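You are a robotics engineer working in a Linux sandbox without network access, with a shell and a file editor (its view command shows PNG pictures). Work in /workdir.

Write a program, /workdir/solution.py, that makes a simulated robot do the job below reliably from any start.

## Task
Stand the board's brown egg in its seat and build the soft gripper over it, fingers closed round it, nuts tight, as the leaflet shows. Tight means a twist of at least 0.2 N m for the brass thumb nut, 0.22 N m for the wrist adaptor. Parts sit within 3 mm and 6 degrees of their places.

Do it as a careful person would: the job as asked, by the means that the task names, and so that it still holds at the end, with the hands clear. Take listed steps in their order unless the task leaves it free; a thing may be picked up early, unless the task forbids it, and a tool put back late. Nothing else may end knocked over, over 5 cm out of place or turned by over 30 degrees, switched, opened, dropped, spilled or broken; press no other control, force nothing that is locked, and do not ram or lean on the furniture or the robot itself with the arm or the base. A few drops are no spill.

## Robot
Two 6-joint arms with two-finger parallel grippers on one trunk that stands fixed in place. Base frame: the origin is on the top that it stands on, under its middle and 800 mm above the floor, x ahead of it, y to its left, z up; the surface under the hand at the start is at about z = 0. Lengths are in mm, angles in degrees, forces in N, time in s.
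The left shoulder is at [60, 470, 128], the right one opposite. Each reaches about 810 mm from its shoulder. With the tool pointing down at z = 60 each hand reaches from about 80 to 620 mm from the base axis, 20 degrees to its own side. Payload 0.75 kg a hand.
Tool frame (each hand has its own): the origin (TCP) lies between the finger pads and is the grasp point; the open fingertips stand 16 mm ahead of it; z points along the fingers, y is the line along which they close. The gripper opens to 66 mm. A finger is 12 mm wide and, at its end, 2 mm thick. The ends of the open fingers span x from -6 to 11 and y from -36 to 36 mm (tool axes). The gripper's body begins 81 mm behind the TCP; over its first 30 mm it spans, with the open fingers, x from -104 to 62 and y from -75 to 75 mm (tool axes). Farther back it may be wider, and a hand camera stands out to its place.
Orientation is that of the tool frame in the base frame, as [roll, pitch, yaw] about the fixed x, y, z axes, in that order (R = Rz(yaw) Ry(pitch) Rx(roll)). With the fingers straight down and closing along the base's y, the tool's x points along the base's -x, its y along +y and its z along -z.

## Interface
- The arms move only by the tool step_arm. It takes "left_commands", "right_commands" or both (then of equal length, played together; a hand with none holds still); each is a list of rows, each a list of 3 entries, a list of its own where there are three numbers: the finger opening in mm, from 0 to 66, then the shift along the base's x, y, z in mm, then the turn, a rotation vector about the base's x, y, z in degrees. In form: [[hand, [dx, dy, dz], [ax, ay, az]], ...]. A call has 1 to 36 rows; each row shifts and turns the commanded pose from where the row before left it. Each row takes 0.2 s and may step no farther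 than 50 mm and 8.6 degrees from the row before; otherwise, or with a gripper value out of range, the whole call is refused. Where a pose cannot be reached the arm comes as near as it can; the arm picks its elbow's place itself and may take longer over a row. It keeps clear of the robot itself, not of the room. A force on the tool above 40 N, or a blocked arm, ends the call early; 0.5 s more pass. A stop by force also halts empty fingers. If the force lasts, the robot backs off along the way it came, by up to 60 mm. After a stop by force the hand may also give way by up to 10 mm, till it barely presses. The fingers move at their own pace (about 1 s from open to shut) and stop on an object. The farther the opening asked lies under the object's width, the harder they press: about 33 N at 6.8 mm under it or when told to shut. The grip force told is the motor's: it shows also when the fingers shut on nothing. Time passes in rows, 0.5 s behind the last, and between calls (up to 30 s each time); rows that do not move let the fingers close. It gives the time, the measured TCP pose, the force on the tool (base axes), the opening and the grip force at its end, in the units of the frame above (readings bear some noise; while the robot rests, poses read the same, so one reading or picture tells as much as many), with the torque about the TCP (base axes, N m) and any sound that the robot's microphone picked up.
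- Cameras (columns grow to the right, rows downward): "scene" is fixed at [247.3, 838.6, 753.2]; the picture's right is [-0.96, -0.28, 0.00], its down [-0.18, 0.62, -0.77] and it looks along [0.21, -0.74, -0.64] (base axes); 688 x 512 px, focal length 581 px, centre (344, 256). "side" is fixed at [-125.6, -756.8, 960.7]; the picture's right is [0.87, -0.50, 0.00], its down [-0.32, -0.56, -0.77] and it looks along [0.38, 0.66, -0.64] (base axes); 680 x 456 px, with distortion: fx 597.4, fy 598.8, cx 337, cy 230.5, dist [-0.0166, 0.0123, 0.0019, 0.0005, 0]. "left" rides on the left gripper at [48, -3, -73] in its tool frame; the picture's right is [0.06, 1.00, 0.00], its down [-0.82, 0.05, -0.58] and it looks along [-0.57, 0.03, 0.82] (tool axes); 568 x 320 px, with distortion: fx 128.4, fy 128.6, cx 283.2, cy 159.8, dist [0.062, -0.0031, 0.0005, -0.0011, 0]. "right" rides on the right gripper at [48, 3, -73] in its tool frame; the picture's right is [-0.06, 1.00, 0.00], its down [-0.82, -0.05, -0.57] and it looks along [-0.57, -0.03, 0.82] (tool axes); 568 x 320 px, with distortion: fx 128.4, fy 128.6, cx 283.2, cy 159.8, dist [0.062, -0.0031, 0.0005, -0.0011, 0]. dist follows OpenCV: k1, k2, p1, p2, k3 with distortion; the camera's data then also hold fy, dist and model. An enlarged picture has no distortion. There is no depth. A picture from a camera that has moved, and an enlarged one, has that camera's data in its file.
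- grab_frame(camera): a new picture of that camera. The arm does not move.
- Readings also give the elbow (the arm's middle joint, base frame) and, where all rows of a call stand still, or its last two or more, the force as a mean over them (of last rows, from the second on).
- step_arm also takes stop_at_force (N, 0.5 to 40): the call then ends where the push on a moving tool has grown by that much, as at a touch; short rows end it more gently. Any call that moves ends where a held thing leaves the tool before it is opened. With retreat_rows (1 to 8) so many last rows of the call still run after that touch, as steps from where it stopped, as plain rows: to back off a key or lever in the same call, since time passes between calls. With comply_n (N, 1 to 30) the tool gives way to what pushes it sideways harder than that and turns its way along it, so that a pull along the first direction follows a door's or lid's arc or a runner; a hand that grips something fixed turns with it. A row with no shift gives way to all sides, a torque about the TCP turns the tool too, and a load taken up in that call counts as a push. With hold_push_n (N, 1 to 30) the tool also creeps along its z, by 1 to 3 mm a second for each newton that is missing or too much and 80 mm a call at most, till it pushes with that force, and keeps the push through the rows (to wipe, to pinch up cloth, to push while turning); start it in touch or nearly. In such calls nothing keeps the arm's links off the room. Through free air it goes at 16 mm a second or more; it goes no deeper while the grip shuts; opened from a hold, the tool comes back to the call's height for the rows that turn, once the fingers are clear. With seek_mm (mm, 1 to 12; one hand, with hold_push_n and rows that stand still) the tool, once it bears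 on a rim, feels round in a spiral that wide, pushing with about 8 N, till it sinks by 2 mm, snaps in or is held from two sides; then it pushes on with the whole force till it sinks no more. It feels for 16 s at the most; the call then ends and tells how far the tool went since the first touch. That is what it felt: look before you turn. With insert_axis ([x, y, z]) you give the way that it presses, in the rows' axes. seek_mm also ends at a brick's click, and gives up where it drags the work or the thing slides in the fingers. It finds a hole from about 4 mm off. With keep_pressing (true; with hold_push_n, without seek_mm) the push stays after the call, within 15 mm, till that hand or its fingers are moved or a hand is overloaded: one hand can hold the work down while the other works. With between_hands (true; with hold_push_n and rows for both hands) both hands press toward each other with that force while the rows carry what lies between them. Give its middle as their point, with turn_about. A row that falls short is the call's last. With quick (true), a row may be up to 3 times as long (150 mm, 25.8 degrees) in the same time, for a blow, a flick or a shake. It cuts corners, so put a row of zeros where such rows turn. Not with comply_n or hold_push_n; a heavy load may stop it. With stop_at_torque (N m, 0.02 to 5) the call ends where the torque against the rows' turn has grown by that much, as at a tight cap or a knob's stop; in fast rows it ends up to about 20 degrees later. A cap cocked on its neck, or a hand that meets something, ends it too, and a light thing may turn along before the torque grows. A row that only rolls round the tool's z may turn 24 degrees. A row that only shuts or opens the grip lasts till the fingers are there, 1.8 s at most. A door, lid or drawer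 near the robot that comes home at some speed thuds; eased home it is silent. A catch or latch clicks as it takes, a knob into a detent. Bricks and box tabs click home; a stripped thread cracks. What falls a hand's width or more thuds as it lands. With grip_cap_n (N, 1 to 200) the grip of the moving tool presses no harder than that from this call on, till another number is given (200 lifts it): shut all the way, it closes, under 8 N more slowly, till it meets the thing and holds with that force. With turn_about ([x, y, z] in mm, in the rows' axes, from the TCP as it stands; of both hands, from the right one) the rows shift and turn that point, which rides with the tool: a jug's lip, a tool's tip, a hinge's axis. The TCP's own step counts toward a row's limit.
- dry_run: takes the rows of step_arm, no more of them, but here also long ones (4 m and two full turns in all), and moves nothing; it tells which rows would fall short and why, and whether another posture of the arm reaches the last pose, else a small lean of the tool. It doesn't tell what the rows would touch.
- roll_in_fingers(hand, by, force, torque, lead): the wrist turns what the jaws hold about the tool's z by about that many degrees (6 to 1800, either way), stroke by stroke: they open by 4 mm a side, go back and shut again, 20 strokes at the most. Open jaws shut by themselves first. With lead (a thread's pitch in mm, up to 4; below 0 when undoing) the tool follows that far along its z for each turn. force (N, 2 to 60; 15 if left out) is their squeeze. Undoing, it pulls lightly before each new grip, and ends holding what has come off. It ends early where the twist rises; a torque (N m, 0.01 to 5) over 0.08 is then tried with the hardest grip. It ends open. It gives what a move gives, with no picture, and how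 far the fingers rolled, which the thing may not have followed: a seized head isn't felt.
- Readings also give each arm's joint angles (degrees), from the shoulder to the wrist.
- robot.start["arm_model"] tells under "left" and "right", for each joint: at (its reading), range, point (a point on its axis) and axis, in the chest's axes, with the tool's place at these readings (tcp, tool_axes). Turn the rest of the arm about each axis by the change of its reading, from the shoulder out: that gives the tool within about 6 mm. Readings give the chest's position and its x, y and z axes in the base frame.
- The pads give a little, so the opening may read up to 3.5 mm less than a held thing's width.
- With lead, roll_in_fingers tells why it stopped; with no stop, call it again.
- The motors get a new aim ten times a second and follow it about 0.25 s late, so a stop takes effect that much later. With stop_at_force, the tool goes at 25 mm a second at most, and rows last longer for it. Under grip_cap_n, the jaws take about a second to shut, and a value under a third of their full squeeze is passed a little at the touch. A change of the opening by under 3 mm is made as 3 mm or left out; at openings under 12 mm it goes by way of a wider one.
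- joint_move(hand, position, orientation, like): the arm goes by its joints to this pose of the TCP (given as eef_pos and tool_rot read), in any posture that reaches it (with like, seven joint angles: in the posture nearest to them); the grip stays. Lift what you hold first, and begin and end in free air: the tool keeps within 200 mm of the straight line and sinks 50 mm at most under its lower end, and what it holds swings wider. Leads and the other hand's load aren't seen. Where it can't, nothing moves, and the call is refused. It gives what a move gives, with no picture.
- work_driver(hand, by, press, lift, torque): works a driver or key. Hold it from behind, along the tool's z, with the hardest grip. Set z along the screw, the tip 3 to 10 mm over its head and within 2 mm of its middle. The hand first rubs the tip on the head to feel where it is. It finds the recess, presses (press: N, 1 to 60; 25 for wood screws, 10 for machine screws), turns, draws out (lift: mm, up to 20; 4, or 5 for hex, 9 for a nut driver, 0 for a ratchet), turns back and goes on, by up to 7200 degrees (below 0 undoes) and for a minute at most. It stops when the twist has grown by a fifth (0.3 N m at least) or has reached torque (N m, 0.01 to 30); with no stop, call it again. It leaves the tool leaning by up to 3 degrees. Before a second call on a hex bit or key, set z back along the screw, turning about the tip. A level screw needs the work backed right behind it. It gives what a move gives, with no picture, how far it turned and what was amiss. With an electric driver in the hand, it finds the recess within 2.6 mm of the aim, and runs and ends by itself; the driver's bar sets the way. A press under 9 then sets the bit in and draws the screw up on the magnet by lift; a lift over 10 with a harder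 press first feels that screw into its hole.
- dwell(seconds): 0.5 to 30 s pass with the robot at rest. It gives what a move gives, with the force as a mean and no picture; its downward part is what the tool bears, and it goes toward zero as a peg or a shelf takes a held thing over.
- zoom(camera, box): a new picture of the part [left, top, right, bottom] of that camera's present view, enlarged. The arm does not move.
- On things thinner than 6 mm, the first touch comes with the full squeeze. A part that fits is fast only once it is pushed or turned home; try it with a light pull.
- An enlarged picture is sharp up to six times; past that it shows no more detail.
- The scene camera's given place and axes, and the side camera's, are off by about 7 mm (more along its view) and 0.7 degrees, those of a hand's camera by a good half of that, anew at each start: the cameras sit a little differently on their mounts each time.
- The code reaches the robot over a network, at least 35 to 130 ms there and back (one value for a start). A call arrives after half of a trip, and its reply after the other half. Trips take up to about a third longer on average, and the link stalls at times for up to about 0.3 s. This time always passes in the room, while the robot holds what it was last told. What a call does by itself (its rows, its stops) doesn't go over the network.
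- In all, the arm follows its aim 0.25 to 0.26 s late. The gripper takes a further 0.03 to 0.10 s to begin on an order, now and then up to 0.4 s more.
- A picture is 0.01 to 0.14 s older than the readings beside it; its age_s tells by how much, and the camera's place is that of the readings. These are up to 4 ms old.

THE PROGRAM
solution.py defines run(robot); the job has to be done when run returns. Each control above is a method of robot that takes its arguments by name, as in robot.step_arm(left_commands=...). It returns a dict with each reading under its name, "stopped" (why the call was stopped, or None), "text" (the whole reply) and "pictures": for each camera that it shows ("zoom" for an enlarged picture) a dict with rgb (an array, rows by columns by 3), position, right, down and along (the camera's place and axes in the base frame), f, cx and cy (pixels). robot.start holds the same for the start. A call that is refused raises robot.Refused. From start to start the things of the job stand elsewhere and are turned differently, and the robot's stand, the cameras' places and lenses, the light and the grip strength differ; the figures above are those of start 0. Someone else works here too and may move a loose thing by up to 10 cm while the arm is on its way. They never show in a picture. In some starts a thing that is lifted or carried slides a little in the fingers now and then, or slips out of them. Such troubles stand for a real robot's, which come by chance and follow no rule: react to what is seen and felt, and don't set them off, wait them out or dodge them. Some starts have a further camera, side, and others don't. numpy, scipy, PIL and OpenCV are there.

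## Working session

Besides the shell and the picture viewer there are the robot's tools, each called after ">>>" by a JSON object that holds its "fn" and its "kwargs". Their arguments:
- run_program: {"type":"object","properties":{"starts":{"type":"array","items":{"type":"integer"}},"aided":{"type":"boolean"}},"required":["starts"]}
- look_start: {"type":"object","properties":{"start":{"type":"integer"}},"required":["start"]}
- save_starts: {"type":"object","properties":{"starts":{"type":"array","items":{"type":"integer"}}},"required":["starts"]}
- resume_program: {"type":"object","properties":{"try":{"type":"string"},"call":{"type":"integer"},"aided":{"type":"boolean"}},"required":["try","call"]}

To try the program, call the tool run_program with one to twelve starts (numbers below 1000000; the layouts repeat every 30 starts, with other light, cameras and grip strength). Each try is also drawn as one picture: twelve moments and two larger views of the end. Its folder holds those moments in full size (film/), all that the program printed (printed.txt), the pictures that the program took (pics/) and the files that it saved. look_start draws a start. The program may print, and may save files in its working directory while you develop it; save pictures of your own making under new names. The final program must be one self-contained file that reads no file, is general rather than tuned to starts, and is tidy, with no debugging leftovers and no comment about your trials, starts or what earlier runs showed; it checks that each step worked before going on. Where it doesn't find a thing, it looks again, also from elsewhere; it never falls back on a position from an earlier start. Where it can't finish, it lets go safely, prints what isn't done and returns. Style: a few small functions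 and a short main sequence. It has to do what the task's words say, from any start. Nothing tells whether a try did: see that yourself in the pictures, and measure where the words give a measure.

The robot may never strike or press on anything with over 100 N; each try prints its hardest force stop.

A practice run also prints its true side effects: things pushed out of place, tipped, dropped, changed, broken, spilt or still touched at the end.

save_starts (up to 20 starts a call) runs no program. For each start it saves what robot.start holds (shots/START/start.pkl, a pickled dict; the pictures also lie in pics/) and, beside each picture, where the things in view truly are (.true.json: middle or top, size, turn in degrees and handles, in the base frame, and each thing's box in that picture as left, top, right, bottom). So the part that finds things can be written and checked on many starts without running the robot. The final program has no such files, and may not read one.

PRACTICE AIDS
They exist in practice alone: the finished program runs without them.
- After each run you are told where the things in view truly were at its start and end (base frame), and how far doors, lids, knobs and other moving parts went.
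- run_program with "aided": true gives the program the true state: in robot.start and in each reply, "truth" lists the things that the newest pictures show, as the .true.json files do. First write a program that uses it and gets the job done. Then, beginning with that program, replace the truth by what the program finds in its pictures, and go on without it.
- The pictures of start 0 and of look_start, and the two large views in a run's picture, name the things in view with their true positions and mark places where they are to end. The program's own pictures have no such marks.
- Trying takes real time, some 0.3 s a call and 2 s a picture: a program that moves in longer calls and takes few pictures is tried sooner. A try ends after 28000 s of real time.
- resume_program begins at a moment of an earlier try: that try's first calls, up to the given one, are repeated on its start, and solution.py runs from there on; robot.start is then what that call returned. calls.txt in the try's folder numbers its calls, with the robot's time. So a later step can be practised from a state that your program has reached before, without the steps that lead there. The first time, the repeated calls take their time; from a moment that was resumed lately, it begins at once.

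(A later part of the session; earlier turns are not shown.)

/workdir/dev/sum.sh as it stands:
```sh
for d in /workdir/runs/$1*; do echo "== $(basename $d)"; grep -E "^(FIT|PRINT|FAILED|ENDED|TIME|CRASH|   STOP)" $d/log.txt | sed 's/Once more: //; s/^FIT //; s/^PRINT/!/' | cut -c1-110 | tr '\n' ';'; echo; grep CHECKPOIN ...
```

View /workdir/pics/m.png

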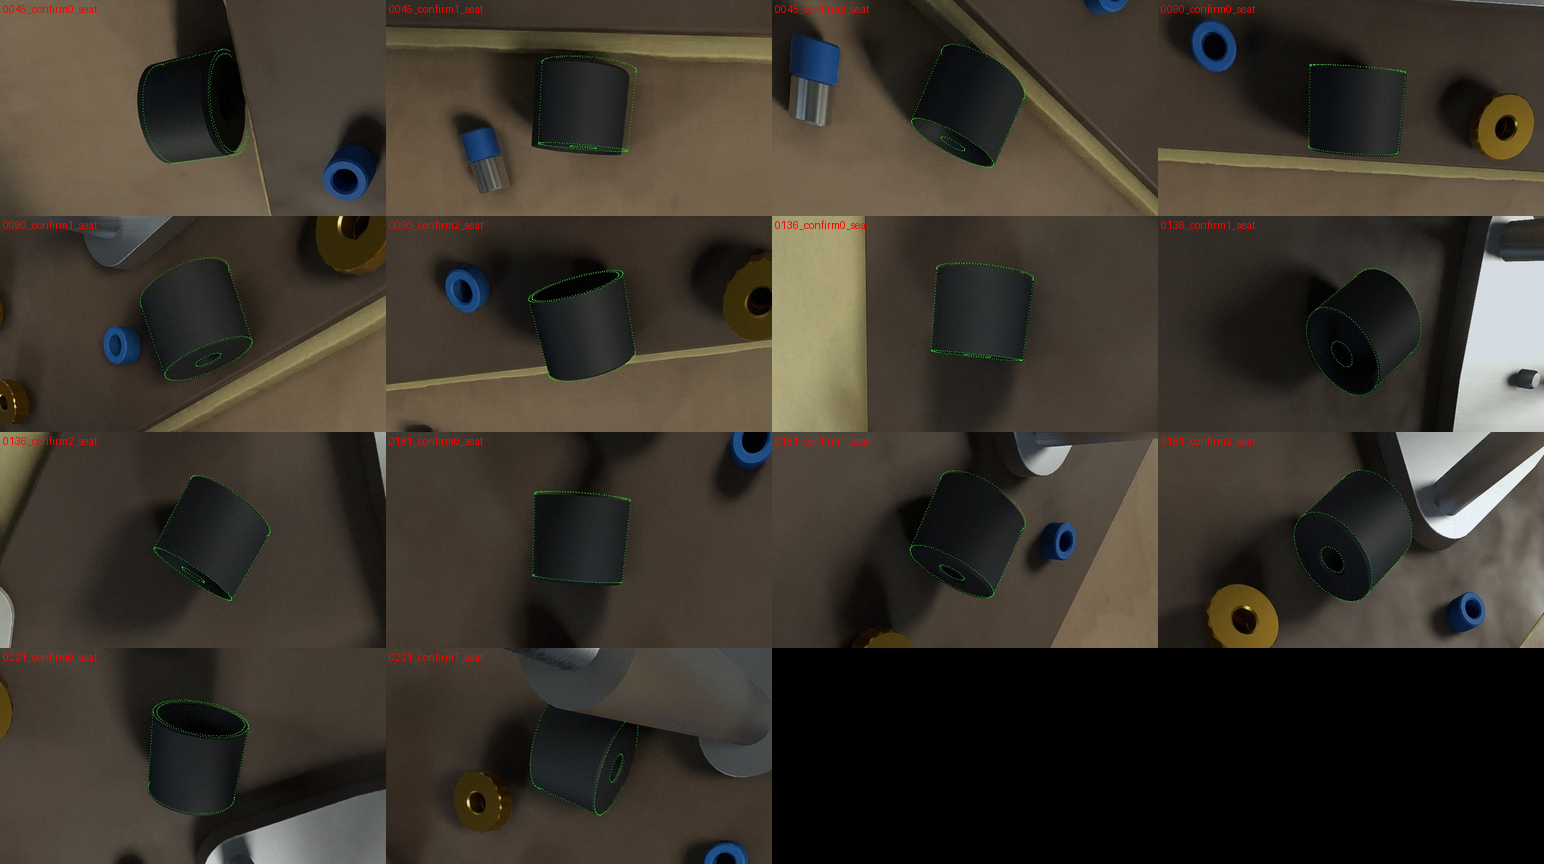

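```bash
cd /workdir; grep -nE "^(easiest|confirm|pick|put_down|bring|PRINT|FIT|insert|inspect)" runs/047_start90/log.txt | head -40 | cut -c1-220; sed -n 1,62p dev/hooks.py | cut -c1-220
```

```text
3:FIT seat 1
16:confirm seat calls 36-45 t 121 cpu 5.8 [-140.8  103.2   -5.9] tilt 96
17:easiest calls 45-45 t 121 cpu 8.8 seat [-140.8  103.2   -5.9] tilt 96 left theta 80 tilt 17 rest [ -81.1   30.1   17.9  127.1    0.5 -127.1]
27:pick seat calls 45-58 t 148 cpu 1.2 back 50 width 33.4 off [-1.  -0.2 -1.4 -0.7  0.7  0.2]
40:bring calls 62-70 t 164 cpu 1.7 
42:put_down calls 62-81 t 173 cpu 1.9 
55:confirm seat calls 81-90 t 184 cpu 4.2 [-95.7  30.5  18.7] tilt 90
56:easiest calls 90-90 t 184 cpu 8.4 seat [-95.7  30.5  18.7] tilt 90 left theta 90 tilt 1 rest [ 85.   91.1  17.8 -69.4  69.2  69.4]
64:pick seat calls 90-104 t 212 cpu 1.3 back 50 width 33.4 off [ 0.2 -0.   0.3 -0.2 -0.1 -0.5]
75:bring calls 108-116 t 226 cpu 1.4 
77:put_down calls 108-127 t 235 cpu 1.5 
91:confirm seat calls 127-136 t 248 cpu 5.2 [ 80.  101.7  18. ] tilt 96
92:easiest calls 136-136 t 248 cpu 8.8 seat [ 80.  101.7  18. ] tilt 96 left theta 80 tilt 21 rest [-19.9 106.1  17.9 -69.5  69.1  69.5]
100:pick seat calls 136-149 t 275 cpu 1.0 back 50 width 33.8 off [-0.4  0.1 -1.1  0.2  0.7 -0.1]
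111:bring calls 153-161 t 291 cpu 1.4 
113:put_down calls 153-172 t 300 cpu 1.5 
127:confirm seat calls 172-181 t 312 cpu 5.1 [-19.3 119.1  18.5] tilt 91
128:easiest calls 181-181 t 312 cpu 7.8 seat [-19.3 119.1  18.5] tilt 91 left theta 90 tilt 13 rest [-29.8 110.1  17.8 -35.4  84.9  35.4]
136:pick seat calls 181-193 t 334 cpu 1.3 back 50 width 33.8 off [ 0.7 -0.1 -1.4 -0.4 -0.9  0.5]
147:bring calls 197-206 t 351 cpu 1.1 
149:put_down calls 197-215 t 359 cpu 1.2 
160:confirm seat calls 215-221 t 365 cpu 3.8 [-19.  118.7  16.8] tilt 87
161:PRINT 221 Once more: the seat does not come into a useful grip.
169:easiest calls 225-225 t 365 cpu 0.5 seat [-19.1 119.   16.8] tilt 87 left theta 50 tilt 39 rest None
177:pick seat calls 225-238 t 385 cpu 1.4 back 50 width 33.4 off [-0.5  0.   0.6  0.2 -0.5  0. ]
188:bring calls 242-252 t 403 cpu 4.3 
216:insert calls 252-279 t 426 cpu 3.1 
225:inspect seat calls 287-289 t 435 cpu 1.2 
227:FIT egg 1
237:confirm egg calls 289-295 t 443 cpu 2.7 [-18.1 261.8  29.3] tilt 0
238:easiest calls 295-295 t 443 cpu 0.2 egg [-18.1 261.8  29.3] tilt 0 left theta 10 tilt 10 rest None
246:pick egg calls 295-309 t 459 cpu 1.2 back 50 width 40.7 off [-2.  -0.4  0.  -1.5  0.6  0.3]
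257:bring calls 313-325 t 480 cpu 1.1 
287:inspect egg calls 353-360 t 509 cpu 2.4 
289:FIT palm 1
297:confirm palm calls 360-366 t 516 cpu 7.7 [120.2 241.4   6.7] tilt 0
298:easiest calls 366-366 t 516 cpu 0.2 palm [120.2 241.4   6.7] tilt 0 left theta 45 tilt 45 rest None
304:pick palm calls 366-379 t 543 cpu 0.9 back 50 width 16.6 off [ 0.1 -0.2 -0.1 -0.9  0.2 -0.2]
313:bring calls 383-391 t 553 cpu 1.2 
335:insert calls 391-416 t 576 cpu 2.4 
# ---- development aids
import pickle, os, time as _time
def overlay(view, items, scale=1, colour=(0,255,0)):
    im = cv2.resize(view.rgb, None, fx=scale, fy=scale, interpolation=cv2.INTER_CUBIC)
    for k,(shape, T, owner) in enumerate(items):
        uv = np.round((view.marks(shape, T, owner).pixels + .5) * scale - .5).astype(int)
        im[uv[:,1].clip(0,im.shape[0]-1), uv[:,0].clip(0,im.shape[1]-1)] = colour[k] if isinstance(colour,list) else colour
    return im
class Fake:
    def __init__(s, start): s.start = start
import sys, io
_G = globals()
class _P(pickle.Pickler):
    def persistent_id(s, o):
        if isinstance(o, Shape):
            for k, v in _G.items():
                if v is o and k.isupper(): return k
        if type(o).__name__ == 'Kind':
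            return 'KIND:' + o.name
        if o is _G.get('_ROBOT', _P): return 'ROBOT'
class _U(pickle.Unpickler):
    def persistent_load(s, k):
        if k.startswith('KIND:'): return KINDS[k[5:]]
        return _G.get('_ROBOT') if k == 'ROBOT' else _G[k]
    def find_class(s, m, n):
        if m == 'SOL': return _G[n]
        return super().find_class(m, n)
def _vget(s):
    d = dict(s.__dict__); d['image'] = None; d['maps'] = {}; d['rgb'] = cv2.imencode('.png', s.rgb)[1]; return d
def _vset(s, d):
    s.__dict__.update(d); s.rgb = cv2.imdecode(s.rgb, 1); s.image = cv2.GaussianBlur(np.sqrt(s.rgb.astype(np.float32) + 4) * 16, (0, 0), .8)
View.__getstate__, View.__setstate__ = _vget, _vset
import types
_M = sys.modules['SOL'] = types.ModuleType('SOL')
for _k, _v in list(_G.items()):
    if isinstance(_v, type) and _v.__module__ in (View.__module__, 'SOL') and not _k.startswith('_'):
        setattr(_M, _k, _v)
for _v in list(vars(_M).values()):
    if isinstance(_v, type): _v.__module__ = 'SOL'
def save(obj, name):
    with open(name, 'wb') as f: _P(f).dump(obj)
def load(name):
    with open(name, 'rb') as f: return _U(f).load()
np.set_printoptions(suppress=True, linewidth=190, precision=1)
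_LOG = []
def log(*a):
    if not _LOG: _LOG.append(open('log.txt', 'a'))
    _LOG[0].write(' '.join(map(str, a)) + '\n'); _LOG[0].flush()
WALL = {}; _KEYS = set(); _T0 = _time.time()
class Spy:
    """Counts calls and keeps the last reply."""
    def __init__(s, robot, n=0): s.r, s.n, s.start, s.Refused, s.last, s.time = robot, n, robot.start, robot.Refused, None, 0
    def __getattr__(s, k):
        def call(**kw):
            t = _time.time(); r = getattr(s.r, k)(**kw); w = WALL.setdefault(k, [0, 0, 0]); w[0] += 1; w[1] += _time.time() - t; w[2] += r.get('time', s.time) - (s.time or r.get('time', 0)); s.n += 1; s.last = r; s.time 
            if r.get('truth'): s.__dict__['truth'] = r['truth']
            for key in r:
                if key not in _KEYS: _KEYS.add(key); s.n > 12 and log('   KEY', s.n, key, str(r[key])[:100])
                if 'sound' in key or 'heard' in key: log('   SOUND', s.n, key, r[key])
            if 'truth' not in k and k == 'step_arm' and not any('sound' in key or 'heard' in key for key in r):
                for line in r.get('text', '').split('\n'):
                    if any(w in line for w in ('crack', 'thud', 'click', 'heard', 'sound')): log('   SOUND', s.n, line[:150])
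```

```bash
cd /workdir; for s in 99 103 115; do echo == $s; grep -E "^    tighten" runs/047_start$s/log.txt | cut -c1-420 | sed 's/ w[0-9.]*\]/]/g' | head -8; done; grep -E "^    (wind|stroke)" runs/047_start99/log.txt | sed -n 1,28p | cut -c1-200
```

```text
== 99
    tighten 562 True [0.1,-1.4,4.9 F-7,6,-4 T0.29/0.31] [-0.2,-1.2,5.0 F-5,6,-3 T0.36/0.32] [-0.3,-1.1,5.1 F-6,6,-4 T0.38/0.38] [-0.2,-0.9,5.0 F-7,7,-4 T0.41/0.42] [-0.3,-0.7,5.0 F-8,8,-5 T0.41/0.45] [-0.4,-0.6,5.0 F-6,4,-2 T0.57/0.50]
    tighten 731 True [-2.2,-0.1,6.1 F-0,0,1 T0.47/0.47] [-2.0,0.0,6.0 F5,-8,6 T0.49/0.48]
    tighten 983 True [2.3,-4.9,6.9 F-2,-4,-1 T0.41/0.41] [2.2,-5.2,6.9 F-2,-4,0 T0.44/0.45] [2.0,-5.7,6.9 F-2,-4,0 T0.44/0.44] [2.0,-5.8,7.0 F3,2,4 T0.43/0.43] [1.9,-6.1,7.1 F3,2,4 T0.27/0.28] [1.8,-6.3,7.3 F4,4,5 T0.22/0.22] [1.7,-6.8,7.3 F3,2,4 T0.26/0.27] [1.4,-7.0,7.3 F2,2,6 T0.25/0.26] [1.2,-7.2,7.4 F-0,-3,3 T0.29/0.29] [0.9,-7.4,7.4 F2,2,5 T0.35/0.36] 
    tighten 1735 True [-0.3,-1.0,14.2 F-0,-1,-1 T0.31/0.35] [-0.4,-0.1,14.5 F-6,7,-7 T0.18/0.26] [-0.5,0.4,14.6 F-4,5,-4 T0.30/0.34] [-0.7,0.7,14.0 F-8,9,-6 T0.31/0.43] [-0.6,0.9,14.1 F-8,9,-8 T0.39/0.49]
== 103
    tighten 455 True [-0.9,-0.8,6.6 F0,-1,1 T0.44/0.42] [-0.7,-0.5,6.6 F-0,-2,-0 T0.46/0.44] [-0.5,-0.3,6.6 F-1,-0,-1 T0.42/0.40] [-0.6,-0.3,6.6 F1,-1,0 T0.45/0.43] [-0.4,-0.2,6.3 F2,-2,3 T0.34/0.32] [-0.3,-0.1,6.3 F0,-1,-0 T0.36/0.35] [-0.5,-0.2,6.3 F2,-1,0 T0.29/0.27] [-0.2,-0.0,6.3 F2,-1,0 T0.32/0.30] [-0.2,0.0,6.3 F1,-0,1 T0.30/0.28] [-0.6,-0.1,6.3 F-5,2,-0 T0
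    tighten 605 True [-0.4,-1.1,7.4 F-1,-0,-0 T0.23/0.23] [-0.5,-1.1,7.4 F-1,1,0 T0.33/0.31] [-0.5,-1.0,7.4 F-1,0,0 T0.35/0.34] [-0.5,-0.9,7.4 F-2,1,0 T0.35/0.34] [-0.5,-0.7,7.4 F-2,1,-0 T0.39/0.38] [-0.5,-0.6,7.4 F-1,-0,-0 T0.45/0.44] [-0.5,-0.4,7.4 F-2,1,1 T0.46/0.45] [-0.4,-0.3,7.0 F-1,-0,-0 T0.47/0.45] [-0.3,-0.1,6.9 F-2,1,0 T0.50/0.49]
    tighten 770 True [-1.4,-0.9,5.1 F2,-1,1 T0.32/0.30] [-1.4,-0.8,5.1 F2,-2,2 T0.35/0.33] [-1.4,-0.7,5.1 F-0,-0,1 T0.38/0.36] [-1.4,-0.7,5.1 F-0,1,0 T0.42/0.40] [-1.3,-0.5,5.1 F-2,0,-0 T0.47/0.45] [-1.3,-0.2,5.1 F-1,-1,0 T0.47/0.45] [-1.2,-0.1,5.1 F-2,0,0 T0.45/0.43] [-1.1,0.2,5.1 F-2,2,1 T0.46/0.44] [-1.1,0.2,5.1 F-2,0,0 T0.44/0.42] [-1.1,0.1,5.1 F-1,1,0 T0.41/0
    tighten 1489 True [0.9,1.0,14.3 F2,-2,4 T0.54/0.52]
== 115
    tighten 527 True [0.5,0.4,6.4 F-1,-2,-0 T0.26/0.26] [0.5,0.4,6.2 F7,7,7 T0.21/0.27] [0.5,0.4,6.4 F-4,-5,-0 T0.36/0.37] [0.4,0.3,6.3 F5,5,3 T0.31/0.38] [0.3,0.3,6.4 F-6,-7,-0 T0.34/0.40] [0.2,0.2,6.4 F-5,-6,-0 T0.35/0.42] [0.1,0.0,6.5 F2,2,1 T0.48/0.48]
    tighten 736 True [0.4,-0.8,5.8 F5,-9,8 T0.27/0.28] [0.4,-0.8,5.8 F5,-10,8 T0.33/0.33] [0.5,-0.8,5.8 F5,-10,7 T0.33/0.34] [0.6,-1.0,5.7 F5,-10,8 T0.32/0.35] [0.6,-1.0,5.6 F3,-5,4 T0.37/0.38] [0.6,-1.0,5.7 F3,-7,4 T0.37/0.39] [0.6,-1.0,5.7 F3,-5,2 T0.42/0.44] [0.7,-1.0,5.7 F4,-9,7 T0.43/0.46] [0.8,-1.2,5.7 F5,-9,6 T0.44/0.46] [1.0,-1.3,5.7 F1,-3,1 T0.53/0.54 w24
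    tighten 937 True [-1.2,-1.9,5.9 F5,4,3 T0.41/0.41] [-1.2,-1.9,5.9 F3,1,1 T0.51/0.51]
    tighten 1778 True [1.7,1.7,14.0 F-2,-3,-1 T0.36/0.40] [1.3,1.3,14.1 F-3,-6,-1 T0.40/0.43] [0.9,1.1,14.0 F-4,-8,0 T0.51/0.50]
    stroke left worth 2.7 lean 24 angle 60
    stroke right worth 2.6 lean 32 angle 90
    wind 317 t 422 [0.2,-0.1,9.0 F3,-4,6 T-0.07/-0.05 w24.2] -> [-0.1,-0.1,8.7 F-7,8,-6 T0.12/0.14 w24.2] tilt 0.2 stand [-1.7  0.5 -0.2] h 167.1 
    wind 323 t 431 [0.6,0.1,7.7 F-8,14,0 T0.02/-0.07 w24.2] -> [0.5,-1.0,7.3 F-12,14,1 T0.08/0.14 w24.2] tilt 0.4 stand [-1.7  0.3 -0.2] h 167.0 
    wind 329 t 440 [0.5,0.1,6.6 F-8,11,0 T-0.05/-0.09 w24.2] -> [-0.1,-0.8,6.2 F-10,11,-1 T0.10/0.14 w24.4] tilt 0.3 stand [-1.5 -0.1 -0.2] h 166.8 
    wind 339 t 453 [-1.0,0.7,5.0 F8,-9,0 T-0.08/-0.07 w24.2] -> [-0.4,1.3,5.0 F-10,10,-2 T0.05/0.10 w24.2] tilt 0.8 stand [-1.5 -0.5 -0.1] h 166.3 
    wind 345 t 461 [1.0,-0.7,8.3 F0,1,3 T-0.02/-0.01 w24.2] -> [0.1,-1.1,8.4 F-6,7,0 T0.16/0.11 w24.4] tilt 0.1 stand [-1.6 -0.5 -0.1] h 166.0 
    wind 351 t 469 [0.5,-0.2,6.9 F-6,10,-0 T-0.01/-0.01 w24.4] -> [-0.2,-0.9,7.0 F-10,9,0 T0.09/0.10 w24.4] tilt 0.5 stand [-1.7 -0.7  0.1] h 165.7 
    wind 357 t 478 [-0.4,0.3,6.6 F-7,10,-0 T0.05/0.05 w24.4] -> [-0.1,-0.0,6.7 F-11,10,0 T0.11/0.10 w24.4] tilt 0.2 stand [-1.7 -0.9  0.1] h 165.5 
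    wind 363 t 487 [0.4,-0.7,7.4 F-4,7,1 T-0.06/-0.14 w24.7] -> [0.0,-1.8,7.4 F-9,9,-1 T0.13/0.12 w24.7] tilt 0.3 stand [-1.7 -0.9 -0. ] h 165.2 
    wind 369 t 497 [1.6,-0.9,6.3 F-4,8,-1 T-0.06/-0.07 w24.7] -> [0.1,-2.4,6.2 F-10,10,-1 T0.05/0.08 w24.7] tilt 0.3 stand [-1.6 -1.  -0. ] h 165.0 
    wind 375 t 506 [0.5,-0.4,7.0 F-6,8,-0 T-0.08/-0.09 w24.7] -> [-0.4,-1.2,6.8 F-9,10,-3 T0.17/0.10 w24.7] tilt 0.1 stand [-1.5 -1.2 -0.2] h 164.7 
    wind 381 t 515 [1.1,-0.8,6.5 F-2,4,0 T-0.03/-0.06 w24.4] -> [-0.3,-1.9,6.6 F-6,7,1 T0.16/0.11 w24.7] tilt 0.3 stand [-1.6 -1.2 -0.1] h 164.4 
    wind 387 t 523 [1.1,-0.8,5.9 F-9,13,-0 T0.12/0.07 w24.4] -> [-0.4,-2.1,5.7 F-8,9,0 T0.06/0.12 w24.4] tilt 0.8 stand [-1.6 -1.3 -0.2] h 164.1 
    wind 394 t 532 [0.9,-0.8,7.1 F-8,13,0 T-0.01/-0.02 w24.7] -> [-0.6,-2.1,7.2 F-6,7,0 T0.12/0.11 w24.7] tilt 0.7 stand [-1.6 -1.3 -0.2] h 163.9 
    wind 403 t 544 [0.0,-0.7,8.2 F-7,12,-2 T-0.00/-0.03 w24.7] -> [-0.5,-1.1,7.8 F-6,6,0 T0.21/0.12 w24.7] tilt 0.4 stand [-1.7 -1.2 -0.2] h 163.7 
    wind 409 t 553 [1.2,-1.3,5.5 F2,-1,3 T-0.07/-0.04 w24.7] -> [-0.8,-2.9,5.4 F-8,6,1 T0.01/0.07 w25.0] tilt 0.2 stand [-1.5 -1.2 -0.3] h 163.3 
    wind 416 t 564 [1.2,-1.5,7.6 F-4,8,0 T-0.11/-0.09 w24.7] -> [-0.8,-3.0,7.5 F-8,9,0 T0.09/0.13 w24.7] tilt 0.3 stand [-1.2 -1.2 -0.4] h 163.0 
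    wind 424 t 574 [0.1,-0.5,7.4 F-6,13,-0 T-0.03/-0.09 w24.4] -> [-0.6,-1.3,7.2 F-9,9,-1 T0.06/0.09 w24.4] tilt 0.3 stand [-1.2 -1.2 -0.4] h 162.8 
    wind 430 t 582 [0.6,-0.7,6.3 F-5,9,0 T0.06/0.04 w24.4] -> [-0.2,-1.9,6.5 F-10,10,0 T0.13/0.10 w24.4] tilt 0.3 stand [-1.1 -1.2 -0.6] h 162.5 
    wind 437 t 593 [0.4,-1.1,6.3 F-7,13,1 T-0.09/-0.10 w24.2] -> [-0.5,-2.2,6.4 F-9,11,-0 T0.15/0.12 w24.2] tilt 0.4 stand [-1.  -1.3 -0.5] h 162.3 
    wind 443 t 601 [1.3,-1.6,7.8 F-8,16,1 T0.08/0.04 w24.2] -> [-0.6,-3.1,7.8 F-8,9,1 T0.05/0.09 w24.2] tilt 0.5 stand [-0.8 -1.4 -0.7] h 162.2 
    wind 450 t 610 [0.4,-0.7,6.7 F-8,12,1 T0.07/0.01 w24.2] -> [-0.9,-1.7,6.7 F-8,8,1 T0.15/0.12 w24.2] tilt 0.3 stand [-0.7 -1.5 -0.8] h 162.0 
    wind 460 t 622 [-0.0,-0.7,6.4 F9,-13,4 T-0.04/-0.09 w24.4] -> [-0.7,0.6,6.6 F-10,9,-3 T0.09/0.11 w24.4] tilt 1.1 stand [-0.7 -1.5 -0.7] h 161.7 
    wind 467 t 631 [0.8,-0.5,8.5 F-3,6,-0 T-0.03/-0.05 w24.4] -> [-0.2,-1.9,8.1 F-9,10,1 T0.14/0.13 w24.4] tilt 0.2 stand [-0.8 -1.1 -0.2] h 161.7 
    wind 473 t 641 [1.1,-0.9,5.9 F-8,12,0 T-0.06/-0.15 w24.4] -> [-0.4,-2.7,5.7 F-9,11,0 T0.10/0.14 w24.4] tilt 0.5 stand [-0.9 -1.  -0.1] h 161.5 
    wind 479 t 650 [0.7,-1.0,5.2 F-8,14,0 T-0.01/-0.08 w24.2] -> [-0.1,-1.7,5.2 F-8,9,1 T0.09/0.12 w24.4] tilt 0.6 stand [-0.9 -1.1  0. ] h 161.7 
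    wind 486 t 660 [1.0,-0.9,9.0 F-4,7,-1 T0.01/-0.03 w24.2] -> [-0.1,-1.8,9.0 F-8,8,-1 T0.09/0.11 w24.4] tilt 0.5 stand [-0.8 -1.2  0. ] h 161.4 
```

```bash
cd /workdir; grep -h "SOUND" runs/047*/log.txt | awk '{$2=""; print}' | sort | uniq -c | sort -rn | head; for s in 99 103 115 119 112 97; do echo == $s; awk '/^FIT/{f=$2$3} /SOUND/{print f, $0} /^pick ring/{print f, $8, $9, $10,$11,$12}' runs/047_start$s/log.txt | tr '\n' ';' | cut -c1-900; echo; done
```

```text
      3 SOUND  heard snap
      2 SOUND  heard thud
      1 SOUND  heard thud, thud
== 99
ring1 1.0 back 50 width 12.2;ring2 0.9 back 50 width 12.2;ring3 1.8 back 75 width 13.0;coupling1    SOUND 1824 heard snap;

== 103
ring1 1.0 back 50 width 12.5;ring2 0.9 back 50 width 11.1;ring3 no room round the ring;ring3 1.1 back 130 width 12.5;

== 115
ring1 2.4 back 50 width 12.2;ring2 0.8 back 50 width 12.7;ring3 0.7 back 50 width 11.1;coupling1    SOUND 1892 heard snap;

== 119
ring1 1.6 back 50 width 11.8;ring2 0.9 back 50 width 12.7;ring3 0.7 back 50 width 10.8;coupling1    SOUND 1923 heard snap;

== 112
ring1 1.2 back 75 width 11.0;ring2 0.7 back 50 width 11.6;ring3 is not where it was;ring3 1.8 back 50 width 15.1;ring3 1.1 back 50 width 14.5;

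== 97
ring1 0.8 back 50 width 12.2;ring1 0.7 back 50 width 10.9;ring2 0.7 back 50 width 11.5;ring2 0.9 back 50 width 11.8;ring3 1.2 back 50 width 11.5;
```

```bash
cd /workdir; for s in 99 103 115 119 112 97; do echo == $s; awk '/^FIT/{f=$2$3} f~/ring/ && /^    (press|misfit|enter)/{print f, $0}' runs/047_start$s/log.txt | sed 's/doubt.*//; s/mean None//; s/{}//' | cut -c1-200 | head -14; done
```

```text
== 99
ring1     enter False -0.0,0.0,0.1|-6  -0.0,-0.2,3.5|2  -0.1,-0.1,3.6|2  -0.1,-0.0,3.6|0  -0.2,0.3,4.3|0  -0.1,0.2,4.5|3  -0.0,0.1,4.6|0  0.1,-0.3,4.6|3  0.1,0.0,4.7|-1  0.0,0.1,4.7|-3  0.1,-0.1,4.6|4
ring1     press 1296 3 {'seek_mm': 3} went [  0.1   1.1 -17.3] err [-0.1 -0.2  2.3  2.8  0.3  0.9] F [-0.7 -1.7  1.9] mean [0.9, 1.88, 6.83] w 14.3 t 11.9 (right hand): it sank and bears again, or is 
ring1     press 1297 7  went [ 0.2  0.3 -0.2] err [ 0.1 -0.6  2.3  3.8  0.4  1.1] F [2.6 3.  9.1] mean [1.86, 2.34, 7.9] w 14.3 t 1.8 
ring1     press 1298 10  went [ 0.1  0.2 -0.1] err [ 0.2 -0.9  2.3  4.5  0.5  1.1] F [-0.1  0.1 11.9] mean [1.07, 1.63, 11.49] w 14.3 t 1.8 
ring1     press 1299 1  went [-0.2 -0.1  0.1] err [ 0.  -0.7  2.2  4.4  0.4  1. ] F [-3.1 -5.2  6.7] mean [-1.13, -1.98, 4.96] w 14.3 t 3.0 
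ring1     press 1300 1  went [ 0.1  0.1 -0.1] err [ 0.1 -0.8  2.3  4.4  0.4  1. ] F [-0.6 -1.5 13.2] mean [-1.7, -2.26, 5.43] w 14.3 t 3.0 
ring1     press 1301 1  went [-0.1  0.1  0.1] err [-0.  -0.9  2.2  4.3  0.4  1. ] F [-2.7 -3.5  2.7] mean [-1.63, -2.61, 5.02] w 14.3 t 3.1 
ring1     misfit 0.6 mm 2.0 deg [-0.4 -0.4 -0.5 -0.4  1.9 -0. ] 
ring2     enter False 0.4,0.9,-0.0|-0  0.2,0.5,-0.5|0  0.1,-0.3,0.1|1  0.3,-0.4,1.9|0  0.3,-0.9,2.4|1  0.2,0.3,3.0|-2  0.1,-0.2,2.6|-0  -0.2,-0.6,3.7|3  0.1,-0.3,4.2|-0  0.4,0.5,4.6|-5  0.2,0.2,4.3|2 
ring2     press 1373 3 {'seek_mm': 3} went [  0.1   0.4 -12.6] err [-0.5 -0.5 -5.3  1.3 -1.1 -0.5] F [-2.9 -3.1 -1.1] mean [2.7, 3.9, 5.61] w 14.6 t 4.7 (right hand): it sank and bears again, or is he
ring2     press 1374 7  went [ 0.9  1.5 -6.3] err [-1.7 -2.2  0.9  2.2 -2.  -0.3] F [2.5 4.2 5.9] mean [2.21, 3.95, 4.83] w 14.6 t 1.9 
ring2     press 1375 7  went [ 0.3  0.1 -1.8] err [-1.7 -2.5  2.7  2.6 -2.3 -0.2] F [1.3 2.3 8.1] mean [1.82, 3.27, 8.02] w 14.6 t 1.8 
ring2     press 1376 7  went [ 0.  -0.  -0.4] err [-1.7 -2.6  3.   3.  -2.5 -0.2] F [1.  3.8 7.9] mean [1.78, 3.31, 8.61] w 14.6 t 1.8 
ring2     press 1377 10  went [ 0.2  0.1 -0.4] err [-1.8 -2.9  3.3  3.7 -2.8 -0.3] F [-0.7  0.4 11.8] mean [0.79, 1.91, 10.78] w 14.6 t 1.8 
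== 103
ring1     enter True -0.6,-1.5,-0.6|-4  0.1,-0.6,-1.8|-5  -0.6,-0.3,-1.8|-0  -0.2,-0.4,-3.5|-0  0.1,-0.3,-5.1|2  0.2,0.4,-5.5|-1
ring1     press 1119 7  went [ -0.4   0.5 -16.6] err [ 0.4 -0.3 -0.1 -0.5  0.7  0.5] F [ 1.9 -1.6  4. ] mean [2.06, -1.04, 2.65] w 14.4 t 1.8 
ring1     press 1120 7  went [ 0.2 -0.  -1.7] err [ 0.1 -0.3 -1.7 -0.3  1.3  0.4] F [1.4 0.4 6.7] mean [1.48, 0.09, 8.86] w 14.4 t 1.8 
ring1     press 1121 7  went [-0.2 -0.2 -1. ] err [ 0.2  0.  -2.7 -0.2  1.6  0.4] F [1.5 0.  8.8] mean [1.67, -0.17, 9.33] w 14.4 t 1.7 
ring1     press 1122 7  went [ 0.1 -0.1 -0.4] err [ 0.   0.1 -3.1 -0.2  1.6  0.4] F [ 1.6 -0.5 10.2] mean [1.58, -0.13, 10.35] w 14.4 t 1.8 
ring1     press 1123 7  went [ 0.1 -0.1  0. ] err [-0.1  0.2 -3.1 -0.1  1.7  0.4] F [ 1.7 -0.1  7.8] mean [1.22, 0.2, 10.45] w 14.4 t 1.8 
ring1     press 1124 10  went [ 0.2 -0.2  0. ] err [-0.4  0.4 -3.  -0.   2.   0.3] F [ 0.6  0.8 12. ] mean [1.0, 0.78, 12.69] w 14.6 t 1.7 
ring1     press 1125 1  went [-0.1  0.   0.2] err [-0.2  0.3 -2.9 -0.2  1.6  0.3] F [-1.   0.   3.5] mean [0.03, 0.78, 5.54] w 14.4 t 3.0 
ring1     misfit 0.6 mm 1.1 deg [ 0.6 -0.1 -0.2 -1.1 -0.2  0. ] 
ring2     enter False 0.3,-0.2,-0.8|1  0.4,0.4,0.2|2  0.2,0.2,0.7|-2  0.1,0.3,0.7|-2  0.5,-0.6,0.9|1  0.5,-0.4,2.9|1  0.4,-0.1,3.1|2  0.3,0.0,3.3|1  0.3,0.1,3.3|1  0.2,0.1,3.5|3  0.2,0.2,3.6|3  0.1,0.
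ring2     press 1190 3 {'seek_mm': 3} went [-1.4  0.2 -6.7] err [  0.2   1.6 -11.6   1.2   1.    0.8] F [-1.7  0.3  7.1] mean [1.07, -0.79, 6.89] w 11.3 t 17.1 
ring2     press 1191 7  went [ 0.5 -0.2 -0.3] err [  0.4   1.1 -11.4   1.5   1.1   0.7] F [-1.4 -0.4  7.3] mean [-1.92, 0.27, 10.02] w 11.3 t 1.8 
ring2     press 1192 10  went [ 0.4 -0.5 -0.9] err [  1.    0.6 -10.5   1.7   1.3   0.8] F [-1.3  0.2 11. ] mean [-1.4, 0.07, 12.3] w 11.3 t 1.8 
ring2     press 1193 10  went [ 0.9 -0.  -2.4] err [ 1.  -0.3 -8.1  1.9  1.4  0.8] F [-0.9 -2.  12.4] mean [-0.62, -0.88, 12.07] w 11.3 t 1.8 
== 115
ring1     enter False -1.0,-0.2,1.4|0  0.0,0.0,3.9|0  0.2,-0.1,4.2|0  0.1,-0.2,4.7|1  0.1,-0.4,4.8|2  0.1,-0.4,4.7|-4  0.2,-0.2,4.7|-1  -0.2,-0.1,4.7|2  -0.3,-0.1,4.8|1  -0.4,-0.1,4.9|1  -0.5,-0.2,5.1
ring1     press 1277 3 {'seek_mm': 3} went [ -1.6  -0.5 -19.1] err [ 1.1  1.3  2.  -0.5 -0.1 -0.2] F [-0.9 -2.9 -1.8] mean [3.38, 5.03, 5.23] w 14.9 t 6.0 (right hand): it sank and bears again, or is 
ring1     press 1278 7  went [ 0.4  0.  -0.8] err [ 0.8  1.   2.7 -0.4 -1.  -0.2] F [0.7 2.8 6.8] mean [1.54, 2.68, 7.47] w 14.9 t 1.9 
ring1     press 1279 7  went [ 0.1  0.3 -1.2] err [ 0.5  1.1  3.9 -0.5 -1.1 -0.2] F [0.9 1.9 8.3] mean [1.52, 3.21, 8.88] w 14.9 t 1.8 
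ring1     press 1280 7  went [0.1 0.1 0. ] err [ 0.4  1.1  3.9 -0.5 -1.3 -0.3] F [0.8 1.3 5.9] mean [0.95, 1.89, 9.22] w 14.9 t 1.9 
ring1     press 1281 10  went [ 0.2  0.1 -0.1] err [ 0.1  1.   4.  -0.4 -1.9 -0.3] F [-0.9 -0.2 10. ] mean [0.59, 1.23, 11.44] w 14.9 t 1.9 
ring1     press 1282 1  went [0.  0.  0.1] err [ 0.1  1.   3.9 -0.4 -1.6 -0.3] F [-2.7 -3.9  3.6] mean [-1.77, -2.59, 4.83] w 14.9 t 3.0 
ring1     misfit 0.6 mm 1.0 deg [ 0.3  0.3 -0.5  0.6 -0.8 -0. ] 
ring2     enter False -0.4,-0.2,-3.2|-1  0.4,-0.4,-3.3|-7  0.2,0.1,-3.9|-1  0.0,0.4,-4.1|-0  -0.0,0.4,-4.2|2  0.2,0.5,-4.3|2  0.4,0.5,-4.3|1  0.4,0.5,-4.3|0  0.3,0.4,-4.3|1  0.3,0.3,-4.2|-2  -0.2,-0.5
ring2     press 1349 3 {'seek_mm': 3} went [  1.8   2.3 -17.6] err [-2.9  1.  -2.6  1.   0.9  1.2] F [ -5.2 -10.5   0.6] mean [1.67, 1.44, 6.53] w 15.4 t 18.1 
ring2     press 1350 7  went [ 0.2  0.6 -0. ] err [-3.7  1.2 -2.6  1.3  1.4  1.3] F [-0.7 -4.1  8. ] mean [-0.91, -3.64, 9.24] w 15.4 t 1.8 
ring2     press 1351 10  went [ 0.3  0.5 -0.1] err [-4.3  1.6 -2.7  1.5  1.8  1.3] F [ 1.3 -2.  11.5] mean [0.36, -1.37, 12.17] w 15.4 t 1.9 
ring2     press 1352 1  went [0.  0.4 0.2] err [-4.6  1.5 -2.5  1.2  1.4  1.3] F [-4.  -8.2  2.6] mean [-3.17, -6.67, 5.15] w 15.4 t 3.0 
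ring2     misfit 0.5 mm 1.0 deg [ 0.5  0.   0.1 -0.8 -0.7  0. ] 
== 119
ring1     enter False -0.1,0.5,-2.5|-3  -0.1,-0.7,-3.4|2  0.1,-0.8,-3.5|1  0.1,-0.8,-3.6|1  0.1,-0.7,-3.8|3  0.1,-0.8,-4.0|1  0.1,-0.7,-4.1|1  -0.1,-0.6,-4.3|3  -0.1,-0.5,-4.4|-0  0.1,-0.5,-4.3|1  -0.
ring1     press 1292 3 {'seek_mm': 3} went [  0.4  -0.3 -18.5] err [ 0.6  0.7 -1.4  0.1 -0.5 -0.9] F [ 2.4 -3.6  5.6] mean [-0.22, -1.67, 6.72] w 14.6 t 14.0 (left hand): it sank and bears again, or i
ring1     press 1293 7  went [-0.1  0.  -0.1] err [ 0.8  0.6 -1.4  0.  -1.5 -0.8] F [ 2.6 -3.6  9. ] mean [2.32, -4.43, 8.65] w 14.3 t 1.9 
ring1     press 1294 10  went [ 0.  -0.1 -0.1] err [ 1.1  0.5 -1.5  0.  -2.2 -0.7] F [ 1.2 -0.9 11.9] mean [1.89, -2.4, 11.36] w 14.3 t 1.8 
ring1     press 1295 1  went [ 0.  -0.1  0.2] err [ 1.1  0.5 -1.4  0.  -2.1 -0.8] F [-0.8  2.7  3.4] mean [-1.03, 1.89, 4.94] w 14.3 t 3.1 
ring1     misfit 0.6 mm 1.8 deg [-0.1 -0.5 -0.5 -1.8  0.4  0. ] 
ring2     enter False 0.8,-0.5,0.7|-3  0.6,-0.7,2.4|2  -0.2,-0.1,3.7|-1  -0.1,0.3,4.0|-3  0.1,0.4,4.0|0  -0.1,0.4,4.0|2  -0.4,0.2,4.1|3  -0.4,0.2,4.2|0  -0.2,0.2,4.1|3  0.2,0.5,4.6|-3  0.5,0.3,4.5|-1 
ring2     press 1364 3 {'seek_mm': 3} went [  0.3  -1.  -14.2] err [ 1.2  0.4 -0.9  2.2 -1.6 -1.7] F [-1.4 -4.2 -0.9] mean [2.63, 8.31, 5.33] w 15.5 t 4.7 (right hand): it sank and bears again, or is 
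ring2     press 1365 7  went [ 0.7  2.  -1.8] err [-0.4 -0.9  0.7  3.1 -2.3 -1.9] F [2.7 5.9 7.1] mean [1.29, 3.12, 5.61] w 15.5 t 1.8 
ring2     press 1366 7  went [ 0.   0.5 -1.3] err [-0.9 -1.1  2.   3.4 -2.5 -1.9] F [2.1 4.8 8.3] mean [2.08, 4.83, 8.74] w 15.5 t 1.9 
ring2     press 1367 7  went [ 0. -0.  0.] err [-0.9 -1.1  1.9  3.5 -2.8 -2. ] F [2.8 5.9 9.4] mean [2.44, 5.35, 9.26] w 15.5 t 1.8 
ring2     press 1368 10  went [ 0.   0.1 -0.1] err [-1.  -1.2  1.9  4.  -3.2 -1.9] F [ 0.7  2.5 11.8] mean [1.72, 4.21, 10.81] w 15.5 t 1.9 
ring2     press 1369 1  went [-0.2 -0.8  0.1] err [-0.3 -0.7  1.9  3.7 -3.  -1.9] F [-2.7 -4.1  2.1] mean [-1.04, -1.98, 5.02] w 15.5 t 3.0 
ring2     misfit 0.4 mm 0.6 deg [ 0.2  0.  -0.4 -0.5 -0.3 -0. ] 
== 112
ring1     enter True -0.3,0.5,-0.5|-0  -0.8,0.6,-0.4|-0  -0.2,1.1,-3.0|-0  -0.1,1.0,-3.3|2  1.0,1.0,-3.4|-4  0.3,-0.1,-3.5|2  0.6,-0.2,-4.3|-1  0.3,-0.5,-4.3|0  -0.7,-0.7,-4.2|5  -0.1,-0.6,-4.7|3  1.6
ring1     press 1387 7  went [  0.6   0.9 -15.4] err [ 0.1  0.5  0.3 -0.   0.8  0.5] F [3.2 6.7 5.7] mean [2.5, 5.15, 3.51] w 14.5 t 1.8 
ring1     press 1388 7  went [-0.1  0.1 -2.1] err [-0.2  0.4 -1.8  0.   1.5  0.5] F [2.2 5.1 7.1] mean [2.64, 4.85, 7.21] w 14.5 t 1.8 
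ring1     press 1389 7  went [ 0.1  0.4 -1.2] err [-0.6  0.3 -3.   0.   1.7  0.5] F [ 2.7  4.1 10. ] mean [2.64, 4.56, 8.42] w 14.5 t 1.8 
ring1     press 1390 7  went [ 0.1 -0.  -0.1] err [-0.8  0.3 -3.   0.   1.9  0.5] F [2.6 3.5 7.3] mean [2.32, 3.73, 9.01] w 14.5 t 1.8 
ring1     press 1391 10  went [ 0.1  0.1 -0.3] err [-1.1  0.4 -3.3  0.1  2.6  0.4] F [ 0.5  2.8 11.9] mean [1.11, 2.64, 10.81] w 14.5 t 1.7 
ring1     press 1392 1  went [-0.6 -1.   0.3] err [ 0.2  0.5 -3.   0.   2.2  0.5] F [-1.1 -1.1  3. ] mean [-0.51, 0.3, 4.48] w 14.5 t 3.0 
ring1     misfit 0.8 mm 1.5 deg [-0.1  0.8  0.4  1.5  0.2  0. ] 
ring2     enter True -0.2,0.2,-1.2|-2  -0.5,0.2,-2.1|-4  -0.4,-0.5,-3.0|-1  -0.0,-0.1,-4.1|1  -0.0,-0.1,-4.1|1  0.1,-0.0,-4.3|1  0.0,0.8,-6.8|-1
ring2     press 1481 9  went [ -0.3  -0.1 -14. ] err [ 0.1  0.7  1.2 -2.  -0.3 -2.4] F [1.7 0.8 5.3] mean [2.46, 0.99, 2.74] w 14.5 t 1.7 
ring2     press 1482 9  went [-0.3 -0.4 -1.7] err [ 0.1  1.  -0.3 -2.4 -1.3 -2.6] F [2.5 0.5 8.2] mean [2.91, 0.43, 7.71] w 14.5 t 1.8 
ring2     press 1483 9  went [ 0.3  0.2 -1.1] err [ 0.2  0.6 -1.4 -2.6 -1.5 -2.5] F [ 0.9 -0.7  9.8] mean [2.47, -0.08, 9.56] w 14.5 t 1.8 
ring2     press 1484 9  went [ 0.1  0.1 -0.4] err [ 0.3  0.4 -1.7 -2.6 -1.7 -2.6] F [ 1.1  0.2 11.6] mean [1.27, -0.84, 10.44] w 14.5 t 1.8 
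ring2     press 1485 9  went [-0.1  0.1 -0. ] err [ 0.4  0.4 -1.7 -2.6 -1.8 -2.7] F [ 1.7 -1.1 10.6] mean [1.78, -0.33, 10.5] w 14.5 t 1.8 
== 97
ring1     enter False -0.0,0.2,-0.4|0  -0.0,0.1,1.4|-0  0.1,-0.2,2.6|2  0.1,-0.1,2.8|0  0.2,0.4,2.8|1  0.6,0.5,3.8|2  0.6,0.5,4.1|-1  0.3,0.3,4.4|1  0.2,0.0,4.8|3  0.1,-0.3,5.3|0  -0.0,-0.4,5.4|-1  0.
ring1     press 1527 3 {'seek_mm': 3} went [ 2.4 -1.8 -8.3] err [ 1.8  2.3 -8.3 -2.8  1.1  1.5] F [-2.1  1.9  2. ] mean [0.46, -0.9, 5.95] w 12.2 t 6.8 (left hand): it sank and bears again, or is held
ring1     press 1528 7  went [ 0.1  0.2 -0.8] err [ 2.   2.2 -7.6 -3.4  1.5  1.6] F [ 0.9 -1.7  9.3] mean [0.55, -1.56, 8.31] w 12.2 t 1.8 
ring1     press 1529 7  went [ 0.5 -0.5 -0.8] err [ 2.3  2.9 -6.9 -3.7  1.6  1.7] F [ 1.6 -0.6  8.4] mean [0.52, -1.48, 9.21] w 12.2 t 1.7 
ring1     press 1530 7  went [ 0.4  0.3 -2.6] err [ 2.7  2.8 -4.3 -3.7  1.8  1.7] F [ 1.2 -2.4  6.8] mean [1.18, -1.68, 8.67] w 12.2 t 1.8 
ring1     press 1531 7  went [-0.2 -0.4 -1.3] err [ 2.3  3.2 -3.  -3.9  1.8  1.8] F [ 1.8 -1.7  8.4] mean [0.53, -1.69, 9.14] w 10.9 t 1.8 
ring1     press 1532 7  went [ 0.3 -0.3 -1.1] err [ 2.5  3.6 -2.  -4.2  1.8  1.9] F [ 2.  -2.7  6.6] mean [1.11, -2.03, 8.38] w 10.9 t 1.8 
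ring1     press 1533 7  went [-0.2 -0.1 -3.6] err [ 2.2  3.7  1.7 -4.2  1.7  1.6] F [-0.7  0.9  5.2] mean [0.79, -1.69, 7.55] w 13.1 t 2.3 
ring1     press 1534 10  went [-0.   0.3 -0.4] err [ 2.2  3.5  2.  -4.7  1.7  1.7] F [-1.2  1.5 11.8] mean [-0.28, -0.19, 11.15] w 13.1 t 1.8 
ring1     press 1535 1  went [0.1 0.3 0.3] err [ 2.4  3.1  1.8 -4.2  1.6  1.5] F [-1.4  2.9  5. ] mean [-1.32, 2.47, 5.33] w 13.1 t 3.0 
ring1     enter True 0.3,-0.7,-2.2|0  0.6,-0.4,-3.4|1  0.1,-0.2,-3.9|-1  -1.1,0.1,-3.8|2  -0.8,1.1,-3.9|-1  -0.2,0.1,-4.3|1  -0.3,-0.1,-4.5|2  -0.5,0.0,-5.1|1  0.5,1.0,-9.3|-1
ring1     press 1647 9  went [ -0.6  -0.  -12.6] err [ 0.3  1.5  0.2 -0.6  0.6 -0.6] F [ 2.3 -1.8  8.8] mean [3.29, -3.94, 4.23] w 14.4 t 1.8 
ring1     press 1648 9  went [-0.1 -0.1 -1.5] err [ 0.1  1.5 -1.1 -0.9  1.  -0.7] F [ 2.3 -1.2  9.7] mean [1.89, -1.83, 9.19] w 14.4 t 1.8 
ring1     press 1649 9  went [ 0.1 -0.2 -1.2] err [-0.1  1.4 -2.3 -1.   1.2 -0.8] F [ 0.9  0.4 10.9] mean [1.08, -0.58, 10.21] w 14.4 t 1.8 
```

```bash
cd /workdir; for s in 90 92 95 97 98 99 100 101 103 112 115 119; do echo -n "$s: "; awk '/^FIT/{f=$2$3} /TRUTH/{ if (match($0,/egg \[[^]]*\] y[-0-9]* t[0-9]*/)) {x=substr($0,RSTART+4,RLENGTH-4); sub(/ y[-0-9]*/,"",x); gsub(/ /,"",x); if (x!=p) printf "%s %s; ", f, x; p=x}}' runs/047_start$s/log.txt | cut -c1-400; echo; done
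```

```text
90: egg1 [-16,-16,83]t4; palm1 [-17,-16,83]t4; nut1 [-17,-16,83]t10; nut2 [-17,-15,83]t11; nut3 [-19,-14,83]t12; finger1 [-26,7,83]t12; adaptor1 [43,-98,43]t82; 

92: egg1 [-17,-15,83]t10; palm1 [-18,-16,83]t10; nut1 [-19,-14,83]t13; nut2 [-23,-5,83]t14; nut2 [-22,-4,88]t10; nut2 [-22,-8,83]t14; nut3 [-23,1,98]t10; nut3 [-24,1,99]t11; nut3 [-24,2,100]t12; finger1 [-21,-1,95]t9; finger1 [-22,-1,95]t8; finger1 [-22,-1,94]t7; 

95: egg1 [-16,-16,83]t4; palm1 [-17,-16,83]t4; nut1 [-22,3,83]t13; nut3 [-23,4,83]t13; finger3 [-22,6,83]t14; 

97: egg1 [-16,-15,83]t6; palm1 [-16,-15,83]t8; nut1 [-6,-2,83]t8; nut1 [-16,-14,83]t13; nut2 [-4,0,83]t13; nut2 [-16,-14,83]t13; nut3 [-17,-13,83]t12; finger1 [-15,-15,83]t12; finger2 [-15,-14,83]t12; ring1 [-15,-15,83]t12; ring1 [-15,-14,83]t12; ring2 [-16,-15,83]t12; ring2 [-15,-15,83]t12; manifold1 [-4,-1,83]t12; manifold1 [-3,-2,83]t12; manifold1 [-4,-1,83]t12; adaptor1 [-4,-2,83]t12; 

98: egg1 [-16,-16,83]t3; palm1 [-17,-16,83]t3; nut1 [-17,-16,83]t13; nut1 [-19,-13,83]t13; nut1 [-20,-10,83]t13; nut2 [-18,-12,88]t18; nut2 [-18,-12,89]t19; nut2 [-53,-40,62]t145; 

99: egg1 [-16,-16,83]t2; palm1 [-16,-17,83]t3; nut1 [-17,-18,83]t12; nut2 [-16,-18,83]t12; nut3 [-17,-17,83]t12; finger1 [-17,-18,83]t12; finger2 [-16,-18,83]t12; finger3 [-17,-18,83]t12; ring1 [-17,-17,83]t12; ring2 [-17,-18,83]t12; 

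100: egg1 [-16,-16,83]t1; nut1 [-1,-25,86]t2; nut1 [-1,-24,83]t5; nut1 [-1,-24,83]t6; nut3 [-6,-23,83]t6; nut3 [-6,-22,83]t6; nut3 [-6,-22,82]t6; finger1 [-6,-23,83]t6; finger1 [-6,-22,83]t6; finger2 [21,-11,83]t6; finger2 [21,-10,83]t6; finger2 [20,-12,83]t6; finger3 [21,-11,83]t6; finger3 [21,-12,82]t6; manifold1 [21,-12,83]t6; manifold1 [15,-17,82]t31; adaptor1 [14,-16,82]t31; 

101: egg1 [-15,-17,83]t2; palm1 [-15,-17,83]t3; nut1 [-16,-16,83]t5; nut2 [-15,-15,83]t5; nut3 [-16,-16,83]t6; finger1 [-15,-15,83]t6; finger2 [-1,-1,83]t6; finger2 [-2,0,83]t6; finger2 [4,-2,83]t6; 

103: egg1 [-16,-16,83]t1; nut1 [-3,-3,83]t1; nut1 [-16,-16,83]t1; nut2 [-16,-15,83]t1; nut3 [-16,-15,83]t2; finger1 [-1,-3,83]t2; finger2 [-1,-5,83]t2; finger3 [0,-3,83]t3; ring1 [-16,-16,83]t3; ring2 [-16,-16,83]t5; ring3 [-3,3,83]t5; ring3 [-16,-16,83]t6; manifold1 [-16,-17,83]t7; adaptor1 [-2,-6,83]t9; coupling1 [-2,-7,83]t9; 

112: egg1 [-15,-16,83]t1; nut1 [-20,-9,83]t3; nut2 [-20,-9,83]t6; finger1 [-20,-10,83]t6; finger2 [-20,-9,83]t6; ring2 [0,2,83]t6; ring2 [-20,-9,83]t6; ring3 [0,2,83]t6; ring3 [-20,-9,82]t6; ring3 [-20,-9,83]t6; manifold1 [-21,-9,83]t6; manifold1 [-20,-9,83]t6; manifold1 [-21,-8,83]t6; coupling1 [-1,4,83]t6; 

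115: egg1 [-15,-16,83]t1; palm1 [-16,-16,83]t1; nut1 [-16,-15,83]t4; finger1 [-15,-16,83]t4; finger2 [-15,-15,83]t4; finger3 [-16,-16,83]t4; ring1 [-15,-15,83]t4; ring2 [-15,-16,83]t4; ring3 [-16,-15,83]t4; manifold1 [-16,-16,83]t4; manifold1 [-16,-15,83]t4; adaptor1 [-4,-1,83]t4; adaptor1 [-15,-16,83]t4; 

119: egg1 [-14,-16,104]t2; egg1 [-16,-16,83]t0; nut1 [-17,-17,83]t6; finger2 [-17,-16,83]t6; finger2 [-17,-17,83]t6; ring1 [-17,-16,83]t6; manifold1 [-17,-17,83]t6; adaptor1 [-17,-16,83]t6; coupling1 [-16,-17,83]t6; coupling1 [-17,-16,83]t6; coupling1 [-17,-17,83]t6; 
```

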